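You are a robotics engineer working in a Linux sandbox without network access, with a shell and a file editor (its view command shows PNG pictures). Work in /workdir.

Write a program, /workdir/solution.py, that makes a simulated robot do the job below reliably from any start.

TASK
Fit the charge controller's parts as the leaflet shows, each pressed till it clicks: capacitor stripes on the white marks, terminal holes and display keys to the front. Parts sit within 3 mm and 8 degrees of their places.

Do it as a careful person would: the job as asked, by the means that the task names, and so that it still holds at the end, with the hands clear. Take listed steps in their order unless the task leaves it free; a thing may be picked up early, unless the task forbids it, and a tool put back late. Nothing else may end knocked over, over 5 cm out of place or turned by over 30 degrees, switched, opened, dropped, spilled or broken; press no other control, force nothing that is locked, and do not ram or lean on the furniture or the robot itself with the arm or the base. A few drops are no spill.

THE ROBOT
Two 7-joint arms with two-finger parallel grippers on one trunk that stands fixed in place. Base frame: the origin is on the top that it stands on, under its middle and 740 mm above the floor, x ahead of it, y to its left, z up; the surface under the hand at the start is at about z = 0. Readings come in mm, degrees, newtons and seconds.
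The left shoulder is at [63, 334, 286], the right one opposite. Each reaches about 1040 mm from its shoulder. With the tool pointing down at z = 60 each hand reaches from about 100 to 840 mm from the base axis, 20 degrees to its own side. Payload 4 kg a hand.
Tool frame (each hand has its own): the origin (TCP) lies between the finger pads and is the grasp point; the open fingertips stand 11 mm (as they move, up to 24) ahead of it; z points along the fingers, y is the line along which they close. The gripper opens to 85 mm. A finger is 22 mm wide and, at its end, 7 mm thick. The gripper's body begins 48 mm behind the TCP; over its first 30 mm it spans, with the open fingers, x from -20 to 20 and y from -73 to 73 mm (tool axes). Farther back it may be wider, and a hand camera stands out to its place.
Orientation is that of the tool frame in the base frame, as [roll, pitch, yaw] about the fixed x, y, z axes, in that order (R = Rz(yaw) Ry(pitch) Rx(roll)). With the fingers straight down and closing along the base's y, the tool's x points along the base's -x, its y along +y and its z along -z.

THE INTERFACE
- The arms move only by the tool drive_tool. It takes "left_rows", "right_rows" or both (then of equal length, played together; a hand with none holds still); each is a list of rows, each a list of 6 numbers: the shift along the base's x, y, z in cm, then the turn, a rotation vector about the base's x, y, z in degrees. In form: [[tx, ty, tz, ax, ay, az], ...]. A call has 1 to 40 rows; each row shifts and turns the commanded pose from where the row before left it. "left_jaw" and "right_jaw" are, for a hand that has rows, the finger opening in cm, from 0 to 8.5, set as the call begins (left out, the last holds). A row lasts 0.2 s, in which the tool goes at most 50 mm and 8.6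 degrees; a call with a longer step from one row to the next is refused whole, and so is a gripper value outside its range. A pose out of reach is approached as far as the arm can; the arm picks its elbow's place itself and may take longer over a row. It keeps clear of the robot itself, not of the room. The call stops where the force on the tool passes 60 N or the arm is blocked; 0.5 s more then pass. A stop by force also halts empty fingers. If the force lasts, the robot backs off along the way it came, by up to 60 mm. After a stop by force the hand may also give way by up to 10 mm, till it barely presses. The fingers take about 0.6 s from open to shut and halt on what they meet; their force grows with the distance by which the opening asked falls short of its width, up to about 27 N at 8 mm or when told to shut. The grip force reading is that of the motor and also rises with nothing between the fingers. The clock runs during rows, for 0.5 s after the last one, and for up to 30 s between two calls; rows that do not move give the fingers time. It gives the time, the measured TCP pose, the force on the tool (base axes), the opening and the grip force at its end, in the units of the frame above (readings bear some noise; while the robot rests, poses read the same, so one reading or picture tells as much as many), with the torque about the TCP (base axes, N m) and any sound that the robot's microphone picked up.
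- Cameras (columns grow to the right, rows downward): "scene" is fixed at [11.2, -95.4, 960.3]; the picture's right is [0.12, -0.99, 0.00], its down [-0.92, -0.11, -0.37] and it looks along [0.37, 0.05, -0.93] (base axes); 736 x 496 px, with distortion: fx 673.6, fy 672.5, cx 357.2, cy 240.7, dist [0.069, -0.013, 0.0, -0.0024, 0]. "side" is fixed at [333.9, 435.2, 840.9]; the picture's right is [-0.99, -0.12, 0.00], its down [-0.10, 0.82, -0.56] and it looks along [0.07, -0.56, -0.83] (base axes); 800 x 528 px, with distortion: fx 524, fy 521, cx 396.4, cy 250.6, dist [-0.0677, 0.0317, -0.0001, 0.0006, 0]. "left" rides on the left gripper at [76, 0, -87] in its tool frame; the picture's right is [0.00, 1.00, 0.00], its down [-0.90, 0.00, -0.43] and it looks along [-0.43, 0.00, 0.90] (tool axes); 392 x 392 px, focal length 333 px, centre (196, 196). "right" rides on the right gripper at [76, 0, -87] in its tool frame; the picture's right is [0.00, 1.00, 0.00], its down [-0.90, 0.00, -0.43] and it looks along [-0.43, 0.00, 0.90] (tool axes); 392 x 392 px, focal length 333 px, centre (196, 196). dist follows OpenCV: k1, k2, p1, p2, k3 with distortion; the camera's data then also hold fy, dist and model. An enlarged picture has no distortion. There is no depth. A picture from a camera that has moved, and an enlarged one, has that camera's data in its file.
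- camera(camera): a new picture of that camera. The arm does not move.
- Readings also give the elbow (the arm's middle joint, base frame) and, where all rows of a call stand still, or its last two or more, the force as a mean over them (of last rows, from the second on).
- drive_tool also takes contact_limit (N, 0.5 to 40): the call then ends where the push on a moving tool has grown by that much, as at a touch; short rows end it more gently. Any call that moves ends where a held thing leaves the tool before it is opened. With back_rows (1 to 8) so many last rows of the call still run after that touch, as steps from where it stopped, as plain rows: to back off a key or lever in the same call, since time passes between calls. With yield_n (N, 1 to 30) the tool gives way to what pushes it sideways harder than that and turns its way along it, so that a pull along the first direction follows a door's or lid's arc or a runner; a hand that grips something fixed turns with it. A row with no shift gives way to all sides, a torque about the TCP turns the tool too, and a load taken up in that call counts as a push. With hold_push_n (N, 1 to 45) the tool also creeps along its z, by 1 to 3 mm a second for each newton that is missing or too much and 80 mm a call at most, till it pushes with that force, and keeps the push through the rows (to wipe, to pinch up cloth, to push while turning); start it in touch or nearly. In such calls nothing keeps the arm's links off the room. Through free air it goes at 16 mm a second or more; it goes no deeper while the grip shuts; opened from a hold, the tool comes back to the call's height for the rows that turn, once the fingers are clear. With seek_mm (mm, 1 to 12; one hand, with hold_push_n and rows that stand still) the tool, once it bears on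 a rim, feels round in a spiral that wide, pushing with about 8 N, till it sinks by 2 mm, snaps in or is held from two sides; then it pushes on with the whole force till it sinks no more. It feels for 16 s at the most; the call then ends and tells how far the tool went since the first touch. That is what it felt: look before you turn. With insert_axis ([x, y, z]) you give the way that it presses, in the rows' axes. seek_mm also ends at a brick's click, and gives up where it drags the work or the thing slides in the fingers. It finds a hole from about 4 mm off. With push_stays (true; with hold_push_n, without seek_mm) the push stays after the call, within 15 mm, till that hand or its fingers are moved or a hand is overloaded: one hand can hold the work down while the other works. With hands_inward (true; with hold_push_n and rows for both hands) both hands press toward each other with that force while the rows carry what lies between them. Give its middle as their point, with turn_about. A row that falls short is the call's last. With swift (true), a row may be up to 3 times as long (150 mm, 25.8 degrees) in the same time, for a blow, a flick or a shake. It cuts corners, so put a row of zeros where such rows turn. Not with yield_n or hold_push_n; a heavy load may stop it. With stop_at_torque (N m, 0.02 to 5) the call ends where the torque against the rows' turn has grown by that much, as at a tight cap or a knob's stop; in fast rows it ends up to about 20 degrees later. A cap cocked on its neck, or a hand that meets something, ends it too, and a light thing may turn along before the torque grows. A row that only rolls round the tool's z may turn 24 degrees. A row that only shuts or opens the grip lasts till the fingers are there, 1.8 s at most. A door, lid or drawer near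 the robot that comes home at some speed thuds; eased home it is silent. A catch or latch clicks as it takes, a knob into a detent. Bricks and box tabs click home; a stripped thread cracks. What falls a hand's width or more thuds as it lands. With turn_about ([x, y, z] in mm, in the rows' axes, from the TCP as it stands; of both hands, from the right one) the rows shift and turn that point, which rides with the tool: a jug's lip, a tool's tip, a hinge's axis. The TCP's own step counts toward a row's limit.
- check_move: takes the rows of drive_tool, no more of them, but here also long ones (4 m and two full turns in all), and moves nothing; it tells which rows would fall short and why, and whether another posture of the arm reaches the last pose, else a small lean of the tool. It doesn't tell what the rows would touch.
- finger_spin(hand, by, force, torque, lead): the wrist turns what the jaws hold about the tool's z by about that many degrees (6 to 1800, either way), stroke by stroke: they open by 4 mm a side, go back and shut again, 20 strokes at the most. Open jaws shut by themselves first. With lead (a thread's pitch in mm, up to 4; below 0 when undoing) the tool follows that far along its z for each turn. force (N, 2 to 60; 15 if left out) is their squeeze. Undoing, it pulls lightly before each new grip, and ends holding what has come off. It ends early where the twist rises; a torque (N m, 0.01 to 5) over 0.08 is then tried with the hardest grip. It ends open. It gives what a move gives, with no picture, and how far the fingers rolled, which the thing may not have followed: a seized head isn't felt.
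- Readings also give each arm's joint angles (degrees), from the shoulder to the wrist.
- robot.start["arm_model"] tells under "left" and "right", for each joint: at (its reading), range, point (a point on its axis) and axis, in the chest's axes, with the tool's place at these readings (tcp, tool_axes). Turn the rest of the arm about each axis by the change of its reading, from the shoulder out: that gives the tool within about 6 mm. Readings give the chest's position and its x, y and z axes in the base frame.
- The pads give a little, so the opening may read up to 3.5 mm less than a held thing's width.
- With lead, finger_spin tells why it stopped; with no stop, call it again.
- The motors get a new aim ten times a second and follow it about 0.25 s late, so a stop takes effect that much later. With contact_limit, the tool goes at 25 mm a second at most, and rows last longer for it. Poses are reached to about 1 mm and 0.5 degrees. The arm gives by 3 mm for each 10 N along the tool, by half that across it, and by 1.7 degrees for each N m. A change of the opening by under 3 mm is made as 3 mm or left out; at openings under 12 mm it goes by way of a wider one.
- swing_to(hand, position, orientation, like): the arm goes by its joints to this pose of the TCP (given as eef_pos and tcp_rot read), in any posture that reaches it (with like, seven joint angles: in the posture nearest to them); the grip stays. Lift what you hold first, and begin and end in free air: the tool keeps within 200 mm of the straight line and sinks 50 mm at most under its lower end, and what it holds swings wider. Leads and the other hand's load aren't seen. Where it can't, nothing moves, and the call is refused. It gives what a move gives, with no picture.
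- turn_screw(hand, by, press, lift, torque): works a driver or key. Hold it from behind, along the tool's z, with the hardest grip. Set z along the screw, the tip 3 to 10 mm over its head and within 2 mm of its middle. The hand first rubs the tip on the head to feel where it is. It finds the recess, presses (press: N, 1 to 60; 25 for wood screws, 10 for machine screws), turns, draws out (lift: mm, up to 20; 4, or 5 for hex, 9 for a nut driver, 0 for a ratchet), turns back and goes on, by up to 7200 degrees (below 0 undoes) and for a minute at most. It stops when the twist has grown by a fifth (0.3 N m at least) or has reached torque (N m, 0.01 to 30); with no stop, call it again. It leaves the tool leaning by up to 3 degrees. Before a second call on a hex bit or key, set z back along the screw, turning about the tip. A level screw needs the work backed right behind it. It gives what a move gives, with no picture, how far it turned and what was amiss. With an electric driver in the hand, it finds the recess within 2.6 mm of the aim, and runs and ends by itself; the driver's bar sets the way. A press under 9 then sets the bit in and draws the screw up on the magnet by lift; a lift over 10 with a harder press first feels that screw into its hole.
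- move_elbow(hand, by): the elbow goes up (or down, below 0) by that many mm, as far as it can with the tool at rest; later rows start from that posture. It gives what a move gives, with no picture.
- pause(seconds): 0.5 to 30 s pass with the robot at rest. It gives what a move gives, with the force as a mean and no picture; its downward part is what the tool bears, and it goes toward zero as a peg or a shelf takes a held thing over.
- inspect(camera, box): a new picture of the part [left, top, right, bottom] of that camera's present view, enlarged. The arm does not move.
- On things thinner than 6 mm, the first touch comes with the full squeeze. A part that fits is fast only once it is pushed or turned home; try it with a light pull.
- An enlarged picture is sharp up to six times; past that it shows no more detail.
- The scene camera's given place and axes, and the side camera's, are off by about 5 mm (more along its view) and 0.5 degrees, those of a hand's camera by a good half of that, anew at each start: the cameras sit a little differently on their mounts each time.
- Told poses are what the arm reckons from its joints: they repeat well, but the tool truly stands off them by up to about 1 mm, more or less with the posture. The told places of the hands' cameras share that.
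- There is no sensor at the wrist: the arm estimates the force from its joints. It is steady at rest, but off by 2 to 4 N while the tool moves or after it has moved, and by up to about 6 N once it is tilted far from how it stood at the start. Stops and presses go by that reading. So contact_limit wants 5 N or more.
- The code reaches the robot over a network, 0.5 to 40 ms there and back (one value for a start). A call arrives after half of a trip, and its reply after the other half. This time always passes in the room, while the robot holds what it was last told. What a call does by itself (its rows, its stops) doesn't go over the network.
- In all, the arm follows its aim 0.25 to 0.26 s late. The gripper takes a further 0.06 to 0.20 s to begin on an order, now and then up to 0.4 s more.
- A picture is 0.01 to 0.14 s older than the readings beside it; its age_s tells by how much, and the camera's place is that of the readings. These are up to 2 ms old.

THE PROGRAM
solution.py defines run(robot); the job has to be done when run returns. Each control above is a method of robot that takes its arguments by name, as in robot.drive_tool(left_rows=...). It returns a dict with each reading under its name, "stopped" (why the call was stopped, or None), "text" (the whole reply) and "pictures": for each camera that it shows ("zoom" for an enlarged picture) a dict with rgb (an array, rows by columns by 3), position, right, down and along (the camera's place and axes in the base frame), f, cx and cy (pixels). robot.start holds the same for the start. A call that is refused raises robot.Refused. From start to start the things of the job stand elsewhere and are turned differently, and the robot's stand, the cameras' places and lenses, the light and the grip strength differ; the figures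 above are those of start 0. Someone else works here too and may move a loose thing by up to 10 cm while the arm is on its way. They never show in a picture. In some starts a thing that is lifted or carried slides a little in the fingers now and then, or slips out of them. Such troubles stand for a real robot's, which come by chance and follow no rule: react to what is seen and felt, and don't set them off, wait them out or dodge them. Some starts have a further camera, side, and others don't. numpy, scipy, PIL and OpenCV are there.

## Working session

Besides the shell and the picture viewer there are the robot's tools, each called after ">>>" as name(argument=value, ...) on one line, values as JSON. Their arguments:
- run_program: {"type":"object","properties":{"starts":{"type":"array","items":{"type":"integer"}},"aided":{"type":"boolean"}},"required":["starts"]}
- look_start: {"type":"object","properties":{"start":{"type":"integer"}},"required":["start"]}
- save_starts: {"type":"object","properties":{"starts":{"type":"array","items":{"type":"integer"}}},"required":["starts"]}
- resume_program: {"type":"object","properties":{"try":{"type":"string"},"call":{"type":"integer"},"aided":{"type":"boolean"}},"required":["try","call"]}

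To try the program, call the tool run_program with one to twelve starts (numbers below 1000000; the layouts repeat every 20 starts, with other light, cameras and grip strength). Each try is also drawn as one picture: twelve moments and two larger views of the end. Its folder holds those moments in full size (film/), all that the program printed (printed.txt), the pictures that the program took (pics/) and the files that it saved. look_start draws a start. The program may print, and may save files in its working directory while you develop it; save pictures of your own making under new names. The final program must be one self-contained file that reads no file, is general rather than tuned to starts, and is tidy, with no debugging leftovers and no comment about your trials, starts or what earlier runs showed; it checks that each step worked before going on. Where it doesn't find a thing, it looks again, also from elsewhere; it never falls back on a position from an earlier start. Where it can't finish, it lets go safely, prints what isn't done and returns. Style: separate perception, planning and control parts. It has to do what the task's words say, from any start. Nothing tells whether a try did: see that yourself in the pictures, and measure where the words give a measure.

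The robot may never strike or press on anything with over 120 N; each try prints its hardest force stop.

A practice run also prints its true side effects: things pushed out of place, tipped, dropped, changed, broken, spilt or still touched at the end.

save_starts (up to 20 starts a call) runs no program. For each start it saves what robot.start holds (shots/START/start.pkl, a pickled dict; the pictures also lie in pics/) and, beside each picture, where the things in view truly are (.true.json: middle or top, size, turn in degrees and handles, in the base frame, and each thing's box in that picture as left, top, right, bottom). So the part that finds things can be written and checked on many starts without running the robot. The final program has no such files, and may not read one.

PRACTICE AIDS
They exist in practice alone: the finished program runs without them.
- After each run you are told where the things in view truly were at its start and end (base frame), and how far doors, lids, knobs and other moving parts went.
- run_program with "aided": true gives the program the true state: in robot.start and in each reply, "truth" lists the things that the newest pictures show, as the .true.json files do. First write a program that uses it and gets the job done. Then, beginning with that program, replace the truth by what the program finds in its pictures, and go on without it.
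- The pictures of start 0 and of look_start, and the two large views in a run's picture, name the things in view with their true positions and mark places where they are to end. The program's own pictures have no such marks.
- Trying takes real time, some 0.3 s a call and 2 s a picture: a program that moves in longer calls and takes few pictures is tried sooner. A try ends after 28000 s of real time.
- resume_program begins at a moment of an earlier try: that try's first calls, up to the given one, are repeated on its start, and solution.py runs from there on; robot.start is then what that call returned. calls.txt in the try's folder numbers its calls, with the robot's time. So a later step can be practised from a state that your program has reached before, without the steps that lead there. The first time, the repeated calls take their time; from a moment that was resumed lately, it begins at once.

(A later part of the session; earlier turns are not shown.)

```bash
cd /workdir && cat src/30_perception.py src/31_edges.py src/32_search.py src/33_calib.py src/33_ground.py; cat dev.py; cat w2.py; ls runs | tail -12
```

```text
# ==========================================================================
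# Perception
# ==========================================================================

class View:
    """A picture with its camera's pose and lens."""

    def __init__(self, picture, correction=np.eye(4)):
        self.rgb = np.asarray(picture["rgb"], np.float32)
        axes = np.array([picture["right"], picture["down"], picture["along"]], float).T
        self.told = shift(*picture["position"])
        self.told[:3, :3] = Rotation.from_matrix(axes).as_matrix()
        self.pose = self.told @ correction
        self.focal = np.array([picture["f"], picture.get("fy", picture["f"])], float)
        self.centre = np.array([picture["cx"], picture["cy"]], float) - 0.5
        self.dist = np.array(picture.get("dist", np.zeros(5)), float)
        self.size = np.array(self.rgb.shape[1::-1])

    @property
    def eye(self):
        return self.pose[:3, 3]

    @property
    def tool(self):
        """For a hand's camera: the tool's pose as the picture was taken."""
        return self.told @ inverse(CAMERA_MOUNT)

    def scale(self, pose):
        """Pixels to the mm at a pose."""
        return self.focal[0] / np.linalg.norm(pose[:3, 3] - self.eye)

    def project(self, points):
        local = (np.asarray(points, float) - self.eye) @ self.pose[:3, :3]
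        flat = local[..., :2] / np.maximum(local[..., 2:], 1.0)
        if self.dist.any():
            k1, k2, p1, p2, k3 = self.dist
            x, y = np.moveaxis(flat, -1, 0)
            r2 = np.minimum(x * x + y * y, 1.0)
            gain = 1 + r2 * (k1 + r2 * (k2 + r2 * k3))
            flat = np.stack([x * gain + 2 * p1 * x * y + p2 * (r2 + 2 * x * x),
                             y * gain + p1 * (r2 + 2 * y * y) + 2 * p2 * x * y], axis=-1)
        return flat * self.focal + self.centre

    def rays(self, pixels):
        flat = (np.asarray(pixels, float) - self.centre) / self.focal
        if self.dist.any():
            flat = cv2.undistortPoints(flat.reshape(-1, 1, 2), np.eye(3), self.dist).reshape(flat.shape)
        return unit(np.concatenate([flat, np.ones_like(flat[..., :1])], axis=-1)) @ self.pose[:3, :3].T

    def inside(self, pixels, margin=0.0):
        return ((pixels >= margin) & (pixels <= self.size - 1 - margin)).all(axis=-1)

    def sample(self, pixels):
        """The colours at a two-dimensional array of pixels."""
        return cv2.remap(self.rgb, pixels.astype(np.float32), None, cv2.INTER_LINEAR,
                         borderMode=cv2.BORDER_REPLICATE)


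OPPONENT = np.array([[0.29, 0.29, 0.29], [0.71, -0.71, 0.0], [0.41, 0.41, -0.82]]).T


class Outline:
    """The edges of a shape that a picture should show, with the change of colour across each."""

    def __init__(self, view, shape, pose, scene):
        points, tangents, index, crease = shape.outline(carry(inverse(pose), view.eye))
        world = carry(pose, points)
        keep = np.flatnonzero(view.inside(view.project(world), 4))
        depth = np.linalg.norm(world[keep] - view.eye, axis=1)
        keep = keep[scene.cast(view.eye, unit(world[keep] - view.eye), shrink=0.5)[0] > depth - 0.5]
        self.view, self.scale = view, view.scale(pose)
        self.points, self.pixels = points[keep], view.project(world[keep])
        self.runs = unit(view.project(carry(pose, self.points + 0.1 * tangents[keep])) - self.pixels)
        self.normals = self.runs[:, ::-1] * (1, -1)

        gap = max(0.3 * self.scale, 0.6)
        sides = np.concatenate([self.pixels - gap * self.normals, self.pixels + gap * self.normals])
        colours, things = scene.paint(view.eye, view.rays(sides))
        before, behind = np.split(colours, 2)
        border = np.not_equal(*np.split(things, 2))
        owners = shape.owners[index[keep]]
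        own = shape.colours[owners]
        self.strokes = shape.strokes[owners]
        alone = np.minimum(length(before - own), length(behind - own)) > 40
        line = 0.5 * (own - LACQUER) * (alone | (shape.halves[owners, 0] < 3))[:, None]
        contrast = np.where(self.strokes[:, None], line, behind - before) @ OPPONENT
        strength = length(contrast)
        shiny = (own == STEEL).all(axis=1)
        self.sense = unit(contrast) * ((length(contrast * (0.4, 1, 1)) > 22) & ~shiny)[:, None]
        self.faint = np.clip(0.15 * strength, 4, 10)
        notable = np.clip(strength / 25 + shiny, border * (before + behind).min(axis=1) / 500, 1)
        self.expected = shape.weights[index[keep]] * np.where(crease[keep], 0.3, 1.0) * notable

    def response(self, slopes):
        """How strongly the slopes of colour (points, trials, channels) speak for each edge."""
        size = length(slopes)
        agree = np.maximum(dot(slopes, self.sense[:, None]), 0)
        return np.where(self.sense.any(axis=1)[:, None], agree ** 2 / np.maximum(size, 1e-3), size)

    def trace(self, reach):
        """Finds each edge in the picture, within `reach` mm of where it should be."""
        self.found, self.weights = self.pixels, self.expected
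        if not len(self.points):
            return self
        width = max(reach * self.scale, 1.5)
        step = max(0.5, width / 24)
        sharp, soft = max(0.7, step) / step, max(0.3 * self.scale, 0.7, step) / step
        margin = int(2.5 * soft) + 1
        steps = np.arange(-int(width / step) - margin - 1, int(width / step) + margin + 2) * step
        line = self.pixels[:, None] + steps[:, None] * self.normals[:, None]
        profile = sum(self.view.sample(line + s * 0.3 * self.scale * self.runs[:, None]) for s in (-1, 0, 1))
        profile = (profile - profile.mean(axis=1, keepdims=True)) / 3 @ OPPONENT
        slopes = np.where(self.strokes[:, None, None], -3 * soft ** 2 * gaussian_filter1d(profile, soft, 1, order=2),
                          2.5 * sharp * gaussian_filter1d(profile, sharp, 1, order=1))
        score, steps = self.response(slopes[:, margin:-margin]), steps[margin:-margin]
        peak = (score[:, 1:-1] >= score[:, :-2]) & (score[:, 1:-1] > score[:, 2:])
        rating = peak * score[:, 1:-1] * np.exp(-0.5 * (steps[1:-1] / width) ** 2)
        best, row = rating.argmax(axis=1) + 1, np.arange(len(score))
        low, top, high = (score[row, best + d] for d in (-1, 0, 1))
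        fine = np.clip(0.5 * (low - high) / np.minimum(low - 2 * top + high, -1e-6), -0.5, 0.5)
        self.found = self.pixels + (steps[best] + fine * step)[:, None] * self.normals
        self.weights = self.expected * rating.any(axis=1) * np.clip((top - 1.5) / self.faint, 0, 1)
        return self

    def misses(self, pose):
        """How far, in pixels, each point lies off its traced edge with the shape at that pose."""
        return dot(self.view.project(carry(pose, self.points)) - self.found, self.normals)

    def rate(self, poses, blur):
        """For each of many poses near its own: the weight of the outline that falls on fitting edges."""
        if not len(self.points):
            return np.zeros(len(poses))
        sigma = max(blur * self.scale, 0.7)
        smooth = cv2.GaussianBlur((self.view.rgb @ OPPONENT).astype(np.float32), (0, 0), sigma)
        world = np.einsum("kij,nj->nki", poses[:, :3, :3], self.points) + poses[:, :3, 3]
        pixels = self.view.project(world).astype(np.float32)
        right, down = (cv2.remap(cv2.Sobel(smooth, -1, *order, scale=2.5 * sigma / 8), pixels, None, cv2.INTER_LINEAR)
                       for order in ((1, 0), (0, 1)))
        across, along = (right * way[:, :1, None] + down * way[:, 1:, None] for way in (self.normals, self.runs))
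        response = np.maximum(self.response(across) - length(along), 0)
        return self.expected @ (response / (response + self.faint[:, None]))


def trials(pose, *ranges, axes=np.eye(4)):
    """A pose, varied by all combinations of the values given for three shifts and three turns in those axes."""
    steps = np.array(np.meshgrid(*ranges), float).reshape(6, -1).T.reshape(-1, 2, 3) @ axes[:3, :3].T
    poses = np.tile(pose, (len(steps), 1, 1))
    poses[:, :3, :3] = Rotation.from_rotvec(steps[:, 1], degrees=True).as_matrix() @ pose[:3, :3]
    poses[:, :3, 3] += steps[:, 0]
    return poses


def span(reach, step):
    return np.arange(-round(reach / step), round(reach / step) + 1) * step


def best_trial(views, shape, pose, poses, others, blur=0.4):
    """Of many poses near `pose`, the one at which the shape's outline best falls on the pictures' edges."""
    scene = Scene([(shape, pose), *others])
    return poses[sum(Outline(view, shape, pose, scene).rate(poses, blur) for view in views).argmax()]


@dataclass
class Fit:
    """A fitted pose; how much of the expected outline bears it out, and how much was in view."""
    pose: np.ndarray
    support: float
    extent: float
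    outlines: list


def fit_pose(views, shape, guess, spread, others=(), reaches=(1.0, 0.5), axes=np.eye(4)):
    """Moves a shape from `guess` till its edges lie on those of the pictures.

    `spread` is how far it may go (three shifts and three turns in those
    axes); `others` are the shapes round it, with their poses.
    """
    pose, into_axes = guess, np.kron(np.eye(2), axes[:3, :3].T @ guess[:3, :3])
    stiffness = into_axes.T @ np.diag(1 / np.maximum(spread, 1e-3) ** 2) @ into_axes
    for reach in reaches:
        scene = Scene([(shape, pose), *others])
        outlines = [Outline(view, shape, pose, scene).trace(reach) for view in views]
        for cut in (1.2, 0.8, 0.6):
            matrix, pull = stiffness.copy(), stiffness @ offset(pose, guess)
            for outline in outlines:
                miss = outline.misses(pose)
                slopes = np.stack([outline.misses(pose @ nudge(0.01 * e)) - miss for e in np.eye(6)], 1) / 0.01
                trust = np.maximum(1 - (miss / max(cut * reach * outline.scale, 1.2)) ** 2, 0) ** 2
                weight = outline.weights * trust / max(1.0, 0.25 * outline.scale) ** 2
                matrix += slopes.T @ (weight[:, None] * slopes)
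                pull -= slopes.T @ (weight * miss)
            pose = pose @ nudge(np.linalg.solve(matrix, pull))
    extent = sum(outline.expected.sum() for outline in outlines)
    borne = sum(outline.weights[np.abs(outline.misses(pose)) < max(0.35 * outline.scale, 0.8)].sum()
                for outline in outlines)
    return Fit(pose, borne / max(extent, 1e-6), extent, outlines)


def level_grid(middle, radius, cell):
    """The points of a level square round `middle`: rows run along y, columns along x."""
    steps = np.arange(-int(radius / cell), int(radius / cell) + 1) * cell
    x, y = np.meshgrid(steps, steps)
    return np.stack([x, y, np.zeros_like(x)], axis=-1) + middle


def flattened(view, grid, cell):
    """The picture as it falls on a level grid; what it doesn't show is taken as table."""
    pixels = view.project(grid)
    blur = 0.4 * cell * view.focal[0] / np.linalg.norm(grid.mean(axis=(0, 1)) - view.eye)
    colours = cv2.remap(cv2.GaussianBlur(view.rgb, (0, 0), max(blur, 0.3)), pixels.astype(np.float32), None,
                        cv2.INTER_LINEAR)
    colours[~view.inside(pixels)] = TABLE
    return colours


def likeness(colours):
    """Colours in the form in which they are compared: brightness counts less than hue."""
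    return cv2.GaussianBlur((np.sqrt(colours) * 12 @ OPPONENT).astype(np.float32), (0, 0), 0.7)


def search(view, placed, middle, radius, headings, cell, margin=8.0):
    """Finds the level pose, within `radius` of `middle`, at which a group of shapes looks most like the picture.

    Gives the correlation and the pose.
    """
    middle = np.asarray(middle, float)
    size = max(np.abs(carry(pose, shape.edges[:, 0])[:, :2]).max() for shape, pose in placed) * 1.42 + margin
    window, area = level_grid(middle, size, cell), level_grid(middle, int(size / cell) * cell + radius, cell)
    picture = likeness(flattened(view, area, cell))
    rays = unit(window - view.eye).reshape(-1, 3)
    rim = cv2.getStructuringElement(cv2.MORPH_ELLIPSE, (2 * int(margin / cell) + 1,) * 2)
    best = -1.0, shift(*middle)
    for angle in headings:
        pose = shift(*middle) @ turn(z=angle)
        colours, number = Scene([(shape, pose @ at) for shape, at in placed]).paint(view.eye, rays)
        mask = cv2.dilate((number >= 0).reshape(window.shape[:2]).astype(np.uint8), rim)
        scores = correlation(picture, likeness(colours.reshape(window.shape)), mask)
        row, column = np.unravel_index(scores.argmax(), scores.shape)
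        if scores[row, column] > best[0]:
            half = len(window) // 2
            best = float(scores[row, column]), shift(*area[row + half, column + half]) @ turn(z=angle)
    return best


def correlation(picture, template, mask):
    """The normalised correlation of a masked template; flat regions score low."""
    mask = mask.astype(np.float32)
    count = mask.sum()
    template = (template - (template * mask[..., None]).sum(axis=(0, 1)) / count) * mask[..., None]
    power = float((template ** 2).sum())
    spread = cv2.matchTemplate((picture ** 2).sum(axis=2), mask, cv2.TM_CCORR)
    for channel in cv2.split(picture):
        spread -= cv2.matchTemplate(channel, mask, cv2.TM_CCORR) ** 2 / count
    return cv2.matchTemplate(picture, template, cv2.TM_CCORR) / np.sqrt(power * np.maximum(spread, 0.25 * power))


def locate(view, placed, middle, radius, headings):
    """A coarse search for a large thing, then a finer one."""
    _, pose = search(view, placed, middle, radius, headings, 4.0, 12.0)
    return search(view, placed, pose[:3, 3], 8.0, heading(pose) + np.arange(-6, 6.1, 1.5), 2.0)


def calibrate(views, board):
    """Finds how a hand's camera truly sits on its mount, from pictures of the board in several postures.

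    Gives the camera's correction, the board's pose and the least support of any picture.
    """
    fits = []
    for view in views:
        _, guess = search(view, [(BOARD, np.eye(4))], board[:3, 3], 20.0, heading(board) + np.arange(-3, 3.1, 1.5), 1.5)
        fits.append(fit_pose([view], BOARD, guess, (8, 8, 8, 1, 1, 2), reaches=(3.0, 2.0, 1.0, 0.5)))
    start = shift(*fits[0].pose[:2, 3], BOARD_HEIGHT) @ turn(z=heading(fits[0].pose))

    def misfit(values):
        correction, pose = nudge(values[:6]), start @ nudge(values[6:])
        rows = [values / (3, 3, 5, 0.3, 0.3, 0.3, 20, 20, 0.7, 0.05, 0.05, 5)]
        for view, fit in zip(views, fits):
            seen = view.told @ correction @ inverse(view.pose) @ fit.pose
            rows.append(offset(pose, seen) / (0.25, 0.25, 0.25, 0.12, 0.12, 0.05))
        return np.concatenate(rows)

    values = least_squares(misfit, np.zeros(12), loss="soft_l1", f_scale=2.0).x
    return nudge(values[:6]), start @ nudge(values[6:]), min(fit.support for fit in fits)



def disc(radius):
    return cv2.getStructuringElement(cv2.MORPH_ELLIPSE, (2 * int(radius) + 1,) * 2)


def is_table(colours):
    """Which colours have the hue of the table, in light or in shade."""
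    red, green, blue = np.moveaxis(colours + 3, -1, 0)
    return (red < 0.3 * (green + blue)) & (np.abs(np.log(blue / green)) < 0.3) & (green > 15)


MAP_CORNER, MAP_SIZE = np.array([-100, -800]), np.array([1000, 1600])


class Ground:
    """Where the pictures have shown bare table. Anything else that isn't part of the job is in the way."""

    CELL, LOW, TALL = 5, 55.0, 500.0

    def __init__(self):
        x, y = np.meshgrid(*(np.arange(0, size, self.CELL) + self.CELL / 2 for size in MAP_SIZE))
        self.grid = np.stack([x + MAP_CORNER[0], y + MAP_CORNER[1], np.zeros_like(x)], axis=-1)
        self.bare = np.zeros(x.shape, bool)

    def note(self, view):
        pixels = view.project(self.grid)
        self.bare |= view.inside(pixels) & is_table(view.sample(pixels))

    def is_bare(self, places):
        x, y = np.moveaxis(np.clip(places[..., :2] - MAP_CORNER, 0, MAP_SIZE - 1) // self.CELL, -1, 0).astype(int)
        return self.bare[y, x]

    def heights(self, known):
        """For each cell, how high a strange thing may stand there: narrow ones are taken as low."""
        free = cv2.morphologyEx(self.bare.astype(np.uint8), cv2.MORPH_OPEN, disc(1))
        for shape, pose in known:
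            corners = (carry(pose, shape.corners) - self.grid[0, 0])[:, :2] / self.CELL
            hull = cv2.convexHull(np.round(corners).astype(np.int32))
            cv2.fillConvexPoly(free, hull, 1)
            cv2.polylines(free, [hull], True, 1, 5)
        low, tall = (cv2.morphologyEx(1 - free, cv2.MORPH_OPEN, disc(radius)) for radius in (2, 8))
        return np.maximum(low * self.LOW, tall * self.TALL).astype(np.float32)
import glob,pickle,sys,json
exec(''.join(open(f).read() for f in sorted(glob.glob('/workdir/src/*.py'))))
np.set_printoptions(precision=2,suppress=True,linewidth=170)
def load(f): return pickle.load(open(f,'rb'))
def save(f,im): cv2.imwrite(f,np.clip(im,0,255).astype(np.uint8)[...,::-1])
HE0={'left':nudge([-0.87,-2.83,1.94,-0.07,-0.05,-0.23]),'right':nudge([1.17,0.69,-5.08,-0.13,-0.16,0])}
def ortho(views,pose,xr,yr,z=0,s=8):
    X,Y=np.meshgrid(np.arange(xr[0]*s,xr[1]*s)/s,np.arange(yr[1]*s,yr[0]*s,-1)/s)
    P=carry(pose,np.stack([X,Y,0*X+z],-1)); out=np.zeros(X.shape+(3,),np.float32)
    for v in views:
        uv=v.project(P); m=v.inside(uv,-.5); out[m]=v.sample(uv)[m]
    return out
def overlay(e,pose,k=3,crop=None,img=None):
    v=e.view; im=cv2.resize(np.clip(v.rgb*1.25,0,255).astype(np.uint8),None,fx=k,fy=k,interpolation=cv2.INTER_CUBIC) if img is None else img
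    if len(e.points):
      uv=(v.project(carry(pose,e.points))+.5)*k-.5; m=e.misses(pose); sc=v.focal[0]/np.linalg.norm(pose[:3,3]-v.eye)
      for p,w,x,d in zip(uv,e.weights,e.expected,m):
        if x<.03: continue
        c=(0,255,0) if w>.3*x and abs(d)<max(.35*sc,.8) else (255,0,255)
        cv2.circle(im,tuple(np.round(p*16).astype(int)),14,c,-1,cv2.LINE_AA,4)
    return im
def crop(im,v,P,r,k,out=300):
    c=(v.project(P)+.5)*k; rr=int(r*k*v.focal[0]/np.linalg.norm(P-v.eye))
    return cv2.resize(cv2.getRectSubPix(im,(2*rr,2*rr),tuple(c)),(out,out),interpolation=cv2.INTER_AREA)
def mosaic(fs,he):
    ps=[load(f) for f in sorted(fs)]; n=max(int(f[-5]) for f in fs)+1
    p=dict(ps[0]); p['rgb']=np.vstack([np.hstack([q['rgb'] for q in ps[i:i+n]]) for i in range(0,len(ps),n)]); return View(p,he)
def grid(ims,n):
    ims=list(ims)
    while len(ims)%n: ims.append(ims[0]*0)
    return np.vstack([np.hstack(ims[i:i+n]) for i in range(0,len(ims),n)])
def rv(run,n):
    m=load(f'{run}/v{n:03d}.pkl'); f=[q for q in sorted(glob.glob(f'{run}/pics/*.json'),key=lambda q:int(q.split('/')[-1].split('_')[0])) if '/000_' not in q][sorted(int(q.split('/v')[-1][:-4]) for q in glob.glob(f'{run}/v*.pkl')).index(n)]
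    p=json.load(open(f)); p['rgb']=cv2.imread(f[:-4]+'png')[...,::-1].copy()
    v=View(p,m['correction']); v.meta=m; return v
KINDS={k.name:k for k,_ in LEAFLET}
def wrist_angle(pose):
    x, y, _, _ = Rotation.from_matrix(pose[:3, :3]).as_quat()
    return 315 + wrapped(2 * np.degrees(np.arctan2(y, x)) - 315)

def rv(run,n):
    m=load(f'{run}/v{n:03d}.pkl'); p=dict(m['picture']); p['rgb']=cv2.imdecode(np.frombuffer(p['rgb'],np.uint8),1)
    v=View(p,m['correction']); v.meta=m; return v
def bench_from(m):
    b=Bench(); s=m['state']; b.board.pose=s['board']; F=[b.board,*b.trays]
    for t,p in zip(b.trays,s['trays']): t.pose=p
    if 'order' not in s: b.parts=oldorder(b)
    for p,(site,loose,fitted) in zip(b.parts,s['parts']): p.site,p.loose,p.clicked=site and Site(F[site[0]],site[1]),loose,fitted
    if 'bare' in s: b.ground.bare=np.unpackbits(s['bare']).reshape(b.ground.bare.shape)>0
    return b

def oldorder(b): return sorted(b.parts,key=lambda p:(b.trays.index(p.slot.fixture),-p.slot.place[1,3],p.slot.place[0,3]))
def note(*a): pass
exec(open('dev.py').read())
run=sys.argv[1]; name=sys.argv[2]; ims=[]
for n in map(int,sys.argv[3:]):
    v=rv(run,n); t=v.meta['truth']
    if isinstance(t,dict): t=sum([x for x in t.values() if isinstance(x,list)],[])
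    print(n,v.tool[:3,3],[{k:e[k] for k in e if k not in('name','box','size')} for e in t if name in e['name'] and length(np.array(e['centre'])-v.tool[:3,3])<60])
    ims.append(cv2.resize(np.clip(v.rgb*1.2,0,255),(520,520),interpolation=cv2.INTER_CUBIC))
save('pics/a.png',grid(ims,3))
018_start54
019_start58
019_start59
019_start60
019_start61
019_start62
019_start63
019_start64
019_start65
019_start66
019_start67
mock
```

```bash
cd /workdir && grep -v "^   #" runs/019_start66/log.txt | head -80; grep -n "=====" runs/019_start66/log.txt; cat u11.py
```

```text
fixture board [-5.32 -3.68 -0.14  0.   -0.   -0.12] 0.92
cal left [-3.24 -1.16 -2.32  0.11  0.18 -0.18] [339.09 -58.17  29.89] -89.92 0.91
fixture left tray [-6.37 -2.41  0.01  0.    0.    0.23] 0.78
cal right [-0.8   3.42  1.39 -0.01  0.34 -0.08] [338.41 -58.93  28.81] -90.09 0.93
fixture right tray [-6.68 -0.72 -0.1   0.02  0.01 -0.84] 0.78
===== red fuse
plan board right 20.00 20.01 5.00 17.01 [296.39 -65.86  38.8 ]
above [-1.74 -0.56 -0.08  0.   -0.   -0.01] 0.96
at [ 1.5   0.06 -1.74  0.    0.   -0.04] 0.97
close board [-0.21 -0.15 -0.12  0.01  0.    0.  ] 0.98
CUR
held 0.73 0.86 0.92 [-0.76  0.07  0.75  0.01  4.03 -0.02]
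hand [ 0.    0.01  0.64  0.    0.   -0.  ] 0.86
touch [-0.47 -0.03  5.94  0.17  0.13 -0.04]
rim 5.04
rim 3.07
push 15 2.67 False
push 19 -0.32 True
===== yellow fuse
plan board left 0.00 0.02 5.00 17.00 [296.19 -93.65  38.68]
above [-0.21 -0.23 -0.06  0.   -0.   -0.13] 1.00
at [ 0.5   0.08 -0.97  0.   -0.   -0.11] 0.92
TROUBLE it slipped out of the fingers
fixture right tray [ 0.12  0.03  0.01 -0.    0.   -0.04] 0.77
fixture board [-0.34  0.92  1.3  -0.03 -0.    0.19] 0.93
fixture left tray [ 0.09 -0.09  0.01 -0.01 -0.    0.01] 0.78
sightings [340.33 191.04  22.13] [288.22 334.99   9.83] [427.44 332.95   6.74]
loose [340.33 188.64  15.17] 88.10 9.79 0.61 322.04 0.45 0.35
loose [300.09 335.39   5.57] 1.39 -176.57 0.46 439.25 0.22 0.30
loose [433.19 337.5   11.6 ] 21.33 -172.04 0.28 492.07 0.27 0.39
sightings [339.53 190.53  22.26] [308.47 336.09   9.46] [341.35 372.51   9.24]
loose [305.14 335.53   5.57] 2.12 -177.42 0.42 396.85 0.20 0.29
loose [336.84 372.21   7.71] 164.57 2.98 0.31 501.11 0.30 0.22
sightings [339.89 191.89  21.87] [326.88 337.8    9.35]
loose [327.35 336.89   6.03] 0.28 2.94 0.40 438.05 0.24 0.31
sightings [339.75 191.09  22.51] [325.23 336.77   9.83]
sightings [340.07 191.81  21.66] [287.39 337.25   5.46]
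sightings [338.1  191.26  20.36] [343.25 371.51   7.79]
sightings [353.9  340.68   6.01] [381.45 340.12   5.33]
loose [342.9  335.63  11.66] 11.43 3.25 0.33 461.18 0.30 0.25
loose [381.38 340.73   5.43] 118.54 -179.25 0.21 485.77 0.15 0.29
sightings [339.51 191.    19.59] [432.17 341.27   8.75]
sightings [305.14 -93.71  39.04] [358.73  -2.22  38.46]
loose [296.44 -96.32  25.64] 30.37 -90.37 0.77 40.56 0.00 0.00
loose [356.57  -9.66  55.43] 15.00 -91.14 0.19 457.12 0.09 0.02
sightings [339.1  193.98  15.63] [339.42 189.54  21.9 ]
sightings [287.76 -93.67  39.78] [353.39  -2.88  39.25]
loose [294.68 -94.92  26.94] 19.45 90.52 0.97 32.93 0.00 0.00
sightings [288.01 -90.91  37.66] [354.2   -1.35  38.85]
sightings [395.02 122.85  18.18] [483.41  31.94  10.52]
loose [385.92 128.27  31.18] 91.55 81.57 0.49 369.93 0.62 0.57
35:===== red fuse
69:===== yellow fuse
from u2 import *
from multiprocessing import Pool
POSES=load('poses016.pkl'); N=[]
def note(*a): N[:]=a
import dev; dev.note=note
def bench_at(i,v):
    b=bench_from(v.meta)
    for j in range(i):
        if CASES[j]['run']==CASES[i]['run'] and POSES[j] is not None: b.parts[CASES[j]['part']].put(POSES[j])
    return b
def one(i):
    d=CASES[i]; kind=d['kind']
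    if not d['close']: return None
    v=rv(d['run'],d['over'][0]); b=bench_at(i,v); c=centre(kind,POSES[i]); A=Album(kind)
    S=sightings(v,A,b,(gripper_shape(v.meta['opening']),v.tool),d['at'])
    ok=[length(np.cross(p-c,unit(c-v.eye)))<13 for p in S]; r=ok.index(True) if any(ok) else -1
    views=[rv(d['run'],n) for n in d['close']]; p=find_loose(views,A,S[r] if r>=0 else c,b.things())
    f=lambda:'%2.0f %4.0f %2.0f %2.0f'%(N[4]*100,N[5],N[6]*100,N[7]*100)
    e='NONE' if p is None else min(length(carry(p,kind.shape.corners)-carry(q,kind.shape.corners)).max() for q in (kind.turns(POSES[i]) if kind is not KNOB else replace(kind,period=5).turns(POSES[i])))
    out=f"{i} {kind.name[:6]} r{r} {e if p is None else round(e,1)} {f()}"
    # false trials: the same kind beside the true part; a like kind on it
    b.parts[d['part']].put(POSES[i]); rng=np.random.default_rng(i); a=rng.uniform(0,7)
    k2=[GREY_BLOCK,KNOB,BUZZER,HEAT_SINK,GREEN_BLOCK,kind][i%6]
    p=find_loose(views,Album(k2),c+(25*np.cos(a),25*np.sin(a),0),b.things())
    return out+(f' | {k2.name[:5]} {f()}' if p is not None else '')
if __name__=='__main__':
    cv2.setNumThreads(1)
    ids=list(map(int,sys.argv[1:])) or range(96)
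    with Pool(2) as P: R=[r for r in P.map(one,ids,1) if r]
    for k,r in enumerate(R): print(f'{r:40}',end='\n' if k%4==3 else '')
```

```bash
cd /workdir && sed -n 69,130p runs/019_start66/log.txt | cut -c1-200
```

```text
===== yellow fuse
   #51 113.8 r [295.8, -56.4, 126.9] [-179.9, 19.9, 90.0] F[0.0, 1.9, 0.1] op 9.9/0.1 E-146.1   
   #52 117.5 r [297.0, -199.6, 174.8] [171.2, 5.4, -0.5] F[-0.2, 0.6, 0.0] op 9.9/0.1 E-280.9 SWING to [ 296.7 -199.3  175.3] like [ 34.  13.   0. 121.   5.  56. -38.] got [ 35.  13.   2. 121.   5.  5
   #53 120.6 r [298.9, -349.3, 221.8] [179.9, 0.1, -90.0] F[-0.8, 2.5, -0.9] op 9.9/0.1 E-334.0 SWING to [ 299.2 -349.4  221.7] like [ -3.  -3.  -0. 127.   0.  56. -87.] got [ -4.  -3.   1. 127.   0. 
plan board left 0.00 0.02 5.00 17.00 [296.19 -93.65  38.68]
   #54 131.1 l [338.8, 190.8, 125.4] [-179.9, 0.0, 81.0] F[0.2, 0.3, 0.7] op 85.3/0.1 E276.1 SWING to [338.9 190.8 125.5] like [  27.   18.   -0.  126.    0.   37. -108.] got [  28.   17.    2.  126. 
   #55 132.8 l [338.8, 190.8, 125.4] [-179.9, 0.0, 81.0] F[0.2, 0.2, 0.8] op 17.3/0.0 E276.1 {'left_jaw': 1.7000048362935114}  
   #56 inspect left aim-cam [-0.38 -0.03 -0.02  0.04  0.04 -0.03] bias [ 1.39  0.23 -0.53]
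above [-0.21 -0.23 -0.06  0.   -0.   -0.13] 1.00
   #57 135.8 l [338.3, 191.5, 74.4] [-179.9, 0.0, 81.0] F[0.3, 0.3, 0.4] op 17.3/0.0 E252.9 {'contact_limit': 15}  
   #58 138.1 l [338.5, 191.2, 38.9] [-179.9, 0.0, 81.0] F[0.4, 0.1, 1.7] op 17.3/0.1 E235.9 {'contact_limit': 8}  
   #59 inspect left aim-cam [-0.27  0.04 -0.01  0.03  0.04  0.  ] bias [ 1.41  0.33 -0.54]
at [ 0.5   0.08 -0.97  0.   -0.   -0.11] 0.92
   #60 139.5 l [338.5, 191.2, 38.9] [-179.9, 0.0, 81.0] F[0.2, 0.2, 1.7] op 5.1/25.4 E235.9 {'left_jaw': 0.0}  
   #61 140.8 l [338.5, 191.5, 48.9] [-179.9, 0.0, 81.0] F[-0.2, -0.7, -0.6] op 0.0/21.0 E241.2  stopped in row 3 (left hand): the held thing left the tool; the commanded pose is now the measured one 
TROUBLE it slipped out of the fingers
   #62 141.9 l [338.8, 191.0, 126.1] [180.0, 0.0, 81.0] F[-0.3, -1.2, 1.0] op 0.0/20.4 E275.1   
   #63 152.3 l [298.9, 319.5, 221.0] [179.8, -0.1, -89.8] F[0.4, -0.3, -0.3] op 0.0/21.0 E336.1 SWING to [298.6 319.6 220.5] like [  4.  -3.   0. 127.  -0.  56.  86.] got [  2.  -3.  -0. 127.  -0.  56
   #64 156.1 r [315.0, -282.2, 244.3] [-180.0, -19.9, -0.2] F[-1.9, -0.4, -0.2] op 9.9/0.0 E-370.0 SWING to [ 314.6 -282.8  244.4] like [ 19. -16.  -0. 136.  10.  41. -25.] got [ 18. -16.   0. 136.   
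   #65 157.8 r [314.9, -283.1, 244.1] [-180.0, -19.9, -0.2] F[0.1, 0.5, -1.0] op 85.3/0.2 E-370.0 {'right_jaw': 8.5}  
   #66 camera right aim-cam [-0.53 -0.28  0.14  0.02 -0.01 -0.01] bias [ 0.83 -0.59 -1.69]
fixture right tray [ 0.12  0.03  0.01 -0.    0.   -0.04] 0.77
   #67 162.2 r [298.9, -349.3, 221.5] [-179.8, 0.1, -90.0] F[0.6, 2.7, -0.2] op 85.3/0.1 E-334.1 SWING to [ 299.1 -349.3  221.6] like [ -3.  -3.  -0. 127.   0.  56. -87.] got [ -3.  -3.   2. 127.   0.
   #68 166.3 l [313.5, 130.4, 241.5] [-172.3, -5.9, -68.0] F[0.9, -1.2, -1.4] op 0.0/20.9 E333.1 SWING to [313.3 130.2 241.6] like [ 43.   1.   0. 120.   6.  51.  21.] got [ 21.   1. -22. 119.   6.  5
   #69 168.9 l [330.3, -53.3, 261.3] [-179.9, -19.9, -45.2] F[1.9, -0.3, 0.8] op 0.0/20.8 E262.0 SWING to [330.2 -52.5 261.3] like [ 58.  12.  -0. 105.   6.  43. -17.] got [ 54.  12.  -4. 106.   8.  4
   #70 170.6 l [330.3, -52.3, 261.1] [-179.9, -19.9, -45.2] F[2.0, -0.2, 0.0] op 85.3/0.0 E263.0 {'left_jaw': 8.5}  
   #71 camera left aim-cam [-0.43 -0.01 -0.22 -0.03 -0.03 -0.05] bias [ 1.41  0.39 -0.54]
fixture board [-0.34  0.92  1.3  -0.03 -0.    0.19] 0.93
   #72 175.0 l [386.6, 189.5, 243.6] [179.8, -20.0, -44.9] F[0.8, -1.5, 0.4] op 85.3/0.1 E336.0 SWING to [386.5 189.  243.3] like [ 16.   0.  -0. 123. -15.  40.  39.] got [ 22.  -1.   7. 124. -16.  40
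   #73 camera left aim-cam [-0.34 -0.36 -0.03 -0.01 -0.02 -0.05] bias [ 1.49  0.31 -0.55]
fixture left tray [ 0.09 -0.09  0.01 -0.01 -0.    0.01] 0.78
   #74 177.1 l [331.5, 198.4, 230.9] [179.9, -20.0, -44.9] F[1.3, -1.1, 0.3] op 85.3/0.1 E350.1 SWING to [331.8 198.3 231.2] like [ 17.  -7.   0. 132. -15.  38.  38.] got [ 16.  -7.   0. 132. -16.  38
   #75 camera left aim-cam [-0.35  0.03 -0.07  0.04 -0.05 -0.06] bias [ 1.48  0.18 -0.53]
sightings [340.33 191.04  22.13] [288.22 334.99   9.83] [427.44 332.95   6.74]
   #76 187.9 l [317.4, 169.6, 125.7] [-180.0, -24.9, 44.7] F[-0.3, 0.3, -0.1] op 85.3/0.1 E209.9 SWING to [317.3 169.4 125.5] like [  57.   21.   -0.  129.   38.   42. -134.] got [  57.   20.    1.  1
   #77 inspect left aim-cam [-0.38  0.2  -0.03 -0.    0.05 -0.  ] bias [ 1.55  0.13 -0.52]
   #78 191.5 l [339.1, 225.5, 125.6] [-180.0, 9.8, 90.0] F[0.6, -1.4, -0.3] op 85.3/0.0 E315.0 SWING to [338.8 225.7 125.5] like [ 11.  15.  -0. 131. -18.  33. -86.] got [ 10.  15.   0. 131. -18.  33.
   #79 inspect left aim-cam [-0.04  0.2   0.05  0.03  0.1  -0.05] bias [ 1.58  0.22 -0.48]
   #80 195.7 l [373.3, 190.9, 125.3] [-179.9, 10.0, 0.0] F[0.2, 0.6, 0.2] op 85.3/0.1 E271.9 SWING to [373.7 190.8 125.5] like [ 21.  26.   0. 112.  -5.  51. -18.] got [ 20.  26.  -1. 112.  -4.  51. -
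   #81 inspect left aim-cam [-0.26 -0.09 -0.17  0.   -0.   -0.07] bias [ 1.53  0.24 -0.47]
   #82 199.4 l [338.2, 155.6, 125.3] [180.0, 9.9, -90.0] F[-0.9, -0.3, -1.6] op 85.3/0.0 E234.0 SWING to [338.7 155.9 125.5] like [ 40.  23.   0. 118.  11.  46.  42.] got [ 38.  23.  -1. 118.  11.  46
   #83 inspect left aim-cam [-0.37  0.16 -0.18 -0.04  0.04 -0.07] bias [ 1.59  0.21 -0.53]
loose [340.33 188.64  15.17] 88.10 9.79 0.61 322.04 0.45 0.35
   #84 212.9 l [286.2, 304.1, 125.2] [179.9, -24.8, 90.0] F[-1.3, -1.4, 0.3] op 85.3/0.1 E255.3 SWING to [286.6 304.5 125.6] like [  35.   19.    0.  134.   29.   46. -149.] got [  37.   18.    4.  13
   #85 inspect left aim-cam [-0.4   0.28 -0.1   0.05  0.08  0.01] bias [ 1.63  0.13 -0.59]
   #86 218.4 l [287.0, 378.2, 125.5] [-179.9, 9.8, 89.9] F[-0.4, -1.4, -1.1] op 85.3/0.0 E368.0 SWING to [286.7 378.4 125.6] like [-23.  12.  -0. 137. -16.  36. -54.] got [-23.  12.   1. 137. -15.  37
   #87 inspect left aim-cam [-0.33  0.21 -0.01 -0.01  0.04 -0.03] bias [ 1.56  0.23 -0.57]
   #88 221.8 l [330.6, 334.9, 125.4] [179.9, 9.8, -0.1] F[-0.3, 0.5, -0.1] op 85.3/0.1 E337.9 SWING to [330.4 334.7 125.6] like [  0.  19.  -0. 124.  -0.  46.  -0.] got [ -1.  19.  -0. 125.   0.  46. 
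   #89 inspect left aim-cam [-0.08 -0.06  0.02  0.05  0.01 -0.02] bias [ 1.5   0.31 -0.58]
   #90 225.2 l [286.8, 291.4, 125.3] [-179.8, 10.0, -89.9] F[-0.9, -0.2, -0.1] op 85.3/0.1 E306.0 SWING to [286.7 291.  125.6] like [ 23.  12.   0. 137.  16.  36.  54.] got [ 21.  11.  -2. 138.  16.  
   #91 inspect left aim-cam [-0.39 -0.2   0.04  0.01  0.05 -0.07] bias [ 1.52  0.3  -0.58]
loose [300.09 335.39   5.57] 1.39 -176.57 0.46 439.25 0.22 0.30
   #92 236.4 l [404.3, 311.2, 125.3] [-179.8, -25.2, 44.9] F[-0.1, -0.8, -0.5] op 85.3/0.1 E204.1 SWING to [404.5 311.3 125.6] like [ 55.  22.  39. 134.  28.  19. -90.] got [ 56.  21.  41. 136.  28.  
   #93 inspect left aim-cam [-0.32  0.11  0.13  0.08  0.08 -0.02] bias [ 1.47  0.2  -0.59]
   #94 243.2 l [458.5, 300.5, 125.3] [-179.8, 10.1, -44.7] F[-0.6, -0.2, 0.1] op 85.3/0.1 E305.1 SWING to [458.4 300.3 125.5] like [  9.  31.   0. 103.   7.  55.  31.] got [  8.  31.  -1. 103.   8.  5
   #95 inspect left aim-cam [-0.22 -0.08  0.1   0.04 -0.03 -0.04] bias [ 1.5   0.26 -0.52]
   #96 247.8 l [394.0, 300.7, 125.4] [179.9, 10.2, -134.8] F[-0.6, -0.2, 0.2] op 85.3/0.1 E308.1 SWING to [393.5 300.3 125.5] like [ 14.  17.   0. 128.  17.  31. 107.] got [ 13.  17.  -0. 128.  17.  3
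   #97 inspect left aim-cam [-0.27 -0.12  0.14 -0.09  0.03 -0.06] bias [ 1.52  0.21 -0.51]
   #98 250.7 l [425.4, 287.1, 125.3] [-180.0, 10.1, -89.9] F[-0.6, 0.1, 0.7] op 85.3/0.1 E290.1 SWING to [426.  286.9 125.5] like [ 16.  25.  -0. 115.  14.  44.  64.] got [ 15.  24.   0. 115.  14.  44
   #99 inspect left aim-cam [-0.44  0.29 -0.17 -0.01 -0.   -0.06] bias [ 1.45  0.18 -0.49]
loose [433.19 337.5   11.6 ] 21.33 -172.04 0.28 492.07 0.27 0.39
   #100 263.0 l [332.1, 184.9, 231.1] [-179.7, -20.0, 44.9] F[0.3, 0.0, -0.6] op 85.3/0.0 E302.1 SWING to [331.8 185.2 231.3] like [  49.    6.    0.  120.   24.   58. -107.] got [  50.    6.    2.  1
```

```bash
cd /workdir && export OMP_NUM_THREADS=1 OPENBLAS_NUM_THREADS=1 && python w2.py runs/019_start66 "yellow fuse" 59 75 77 79 81 83 | cut -c1-300
```

```text
59 [339.91 191.79  38.35] [{'centre': [338.0, 191.0, 15.0], 'yaw': -99.0, 'tilt': 0, 'foot_top_z': [6.0, 25.0]}]
75 [333.25 198.35 230.42] []
77 [319.06 170.12 125.32] []
79 [340.48 225.77 125.16] []
81 [375.05 191.04 124.61] []
83 [339.95 155.48 124.53] []
```

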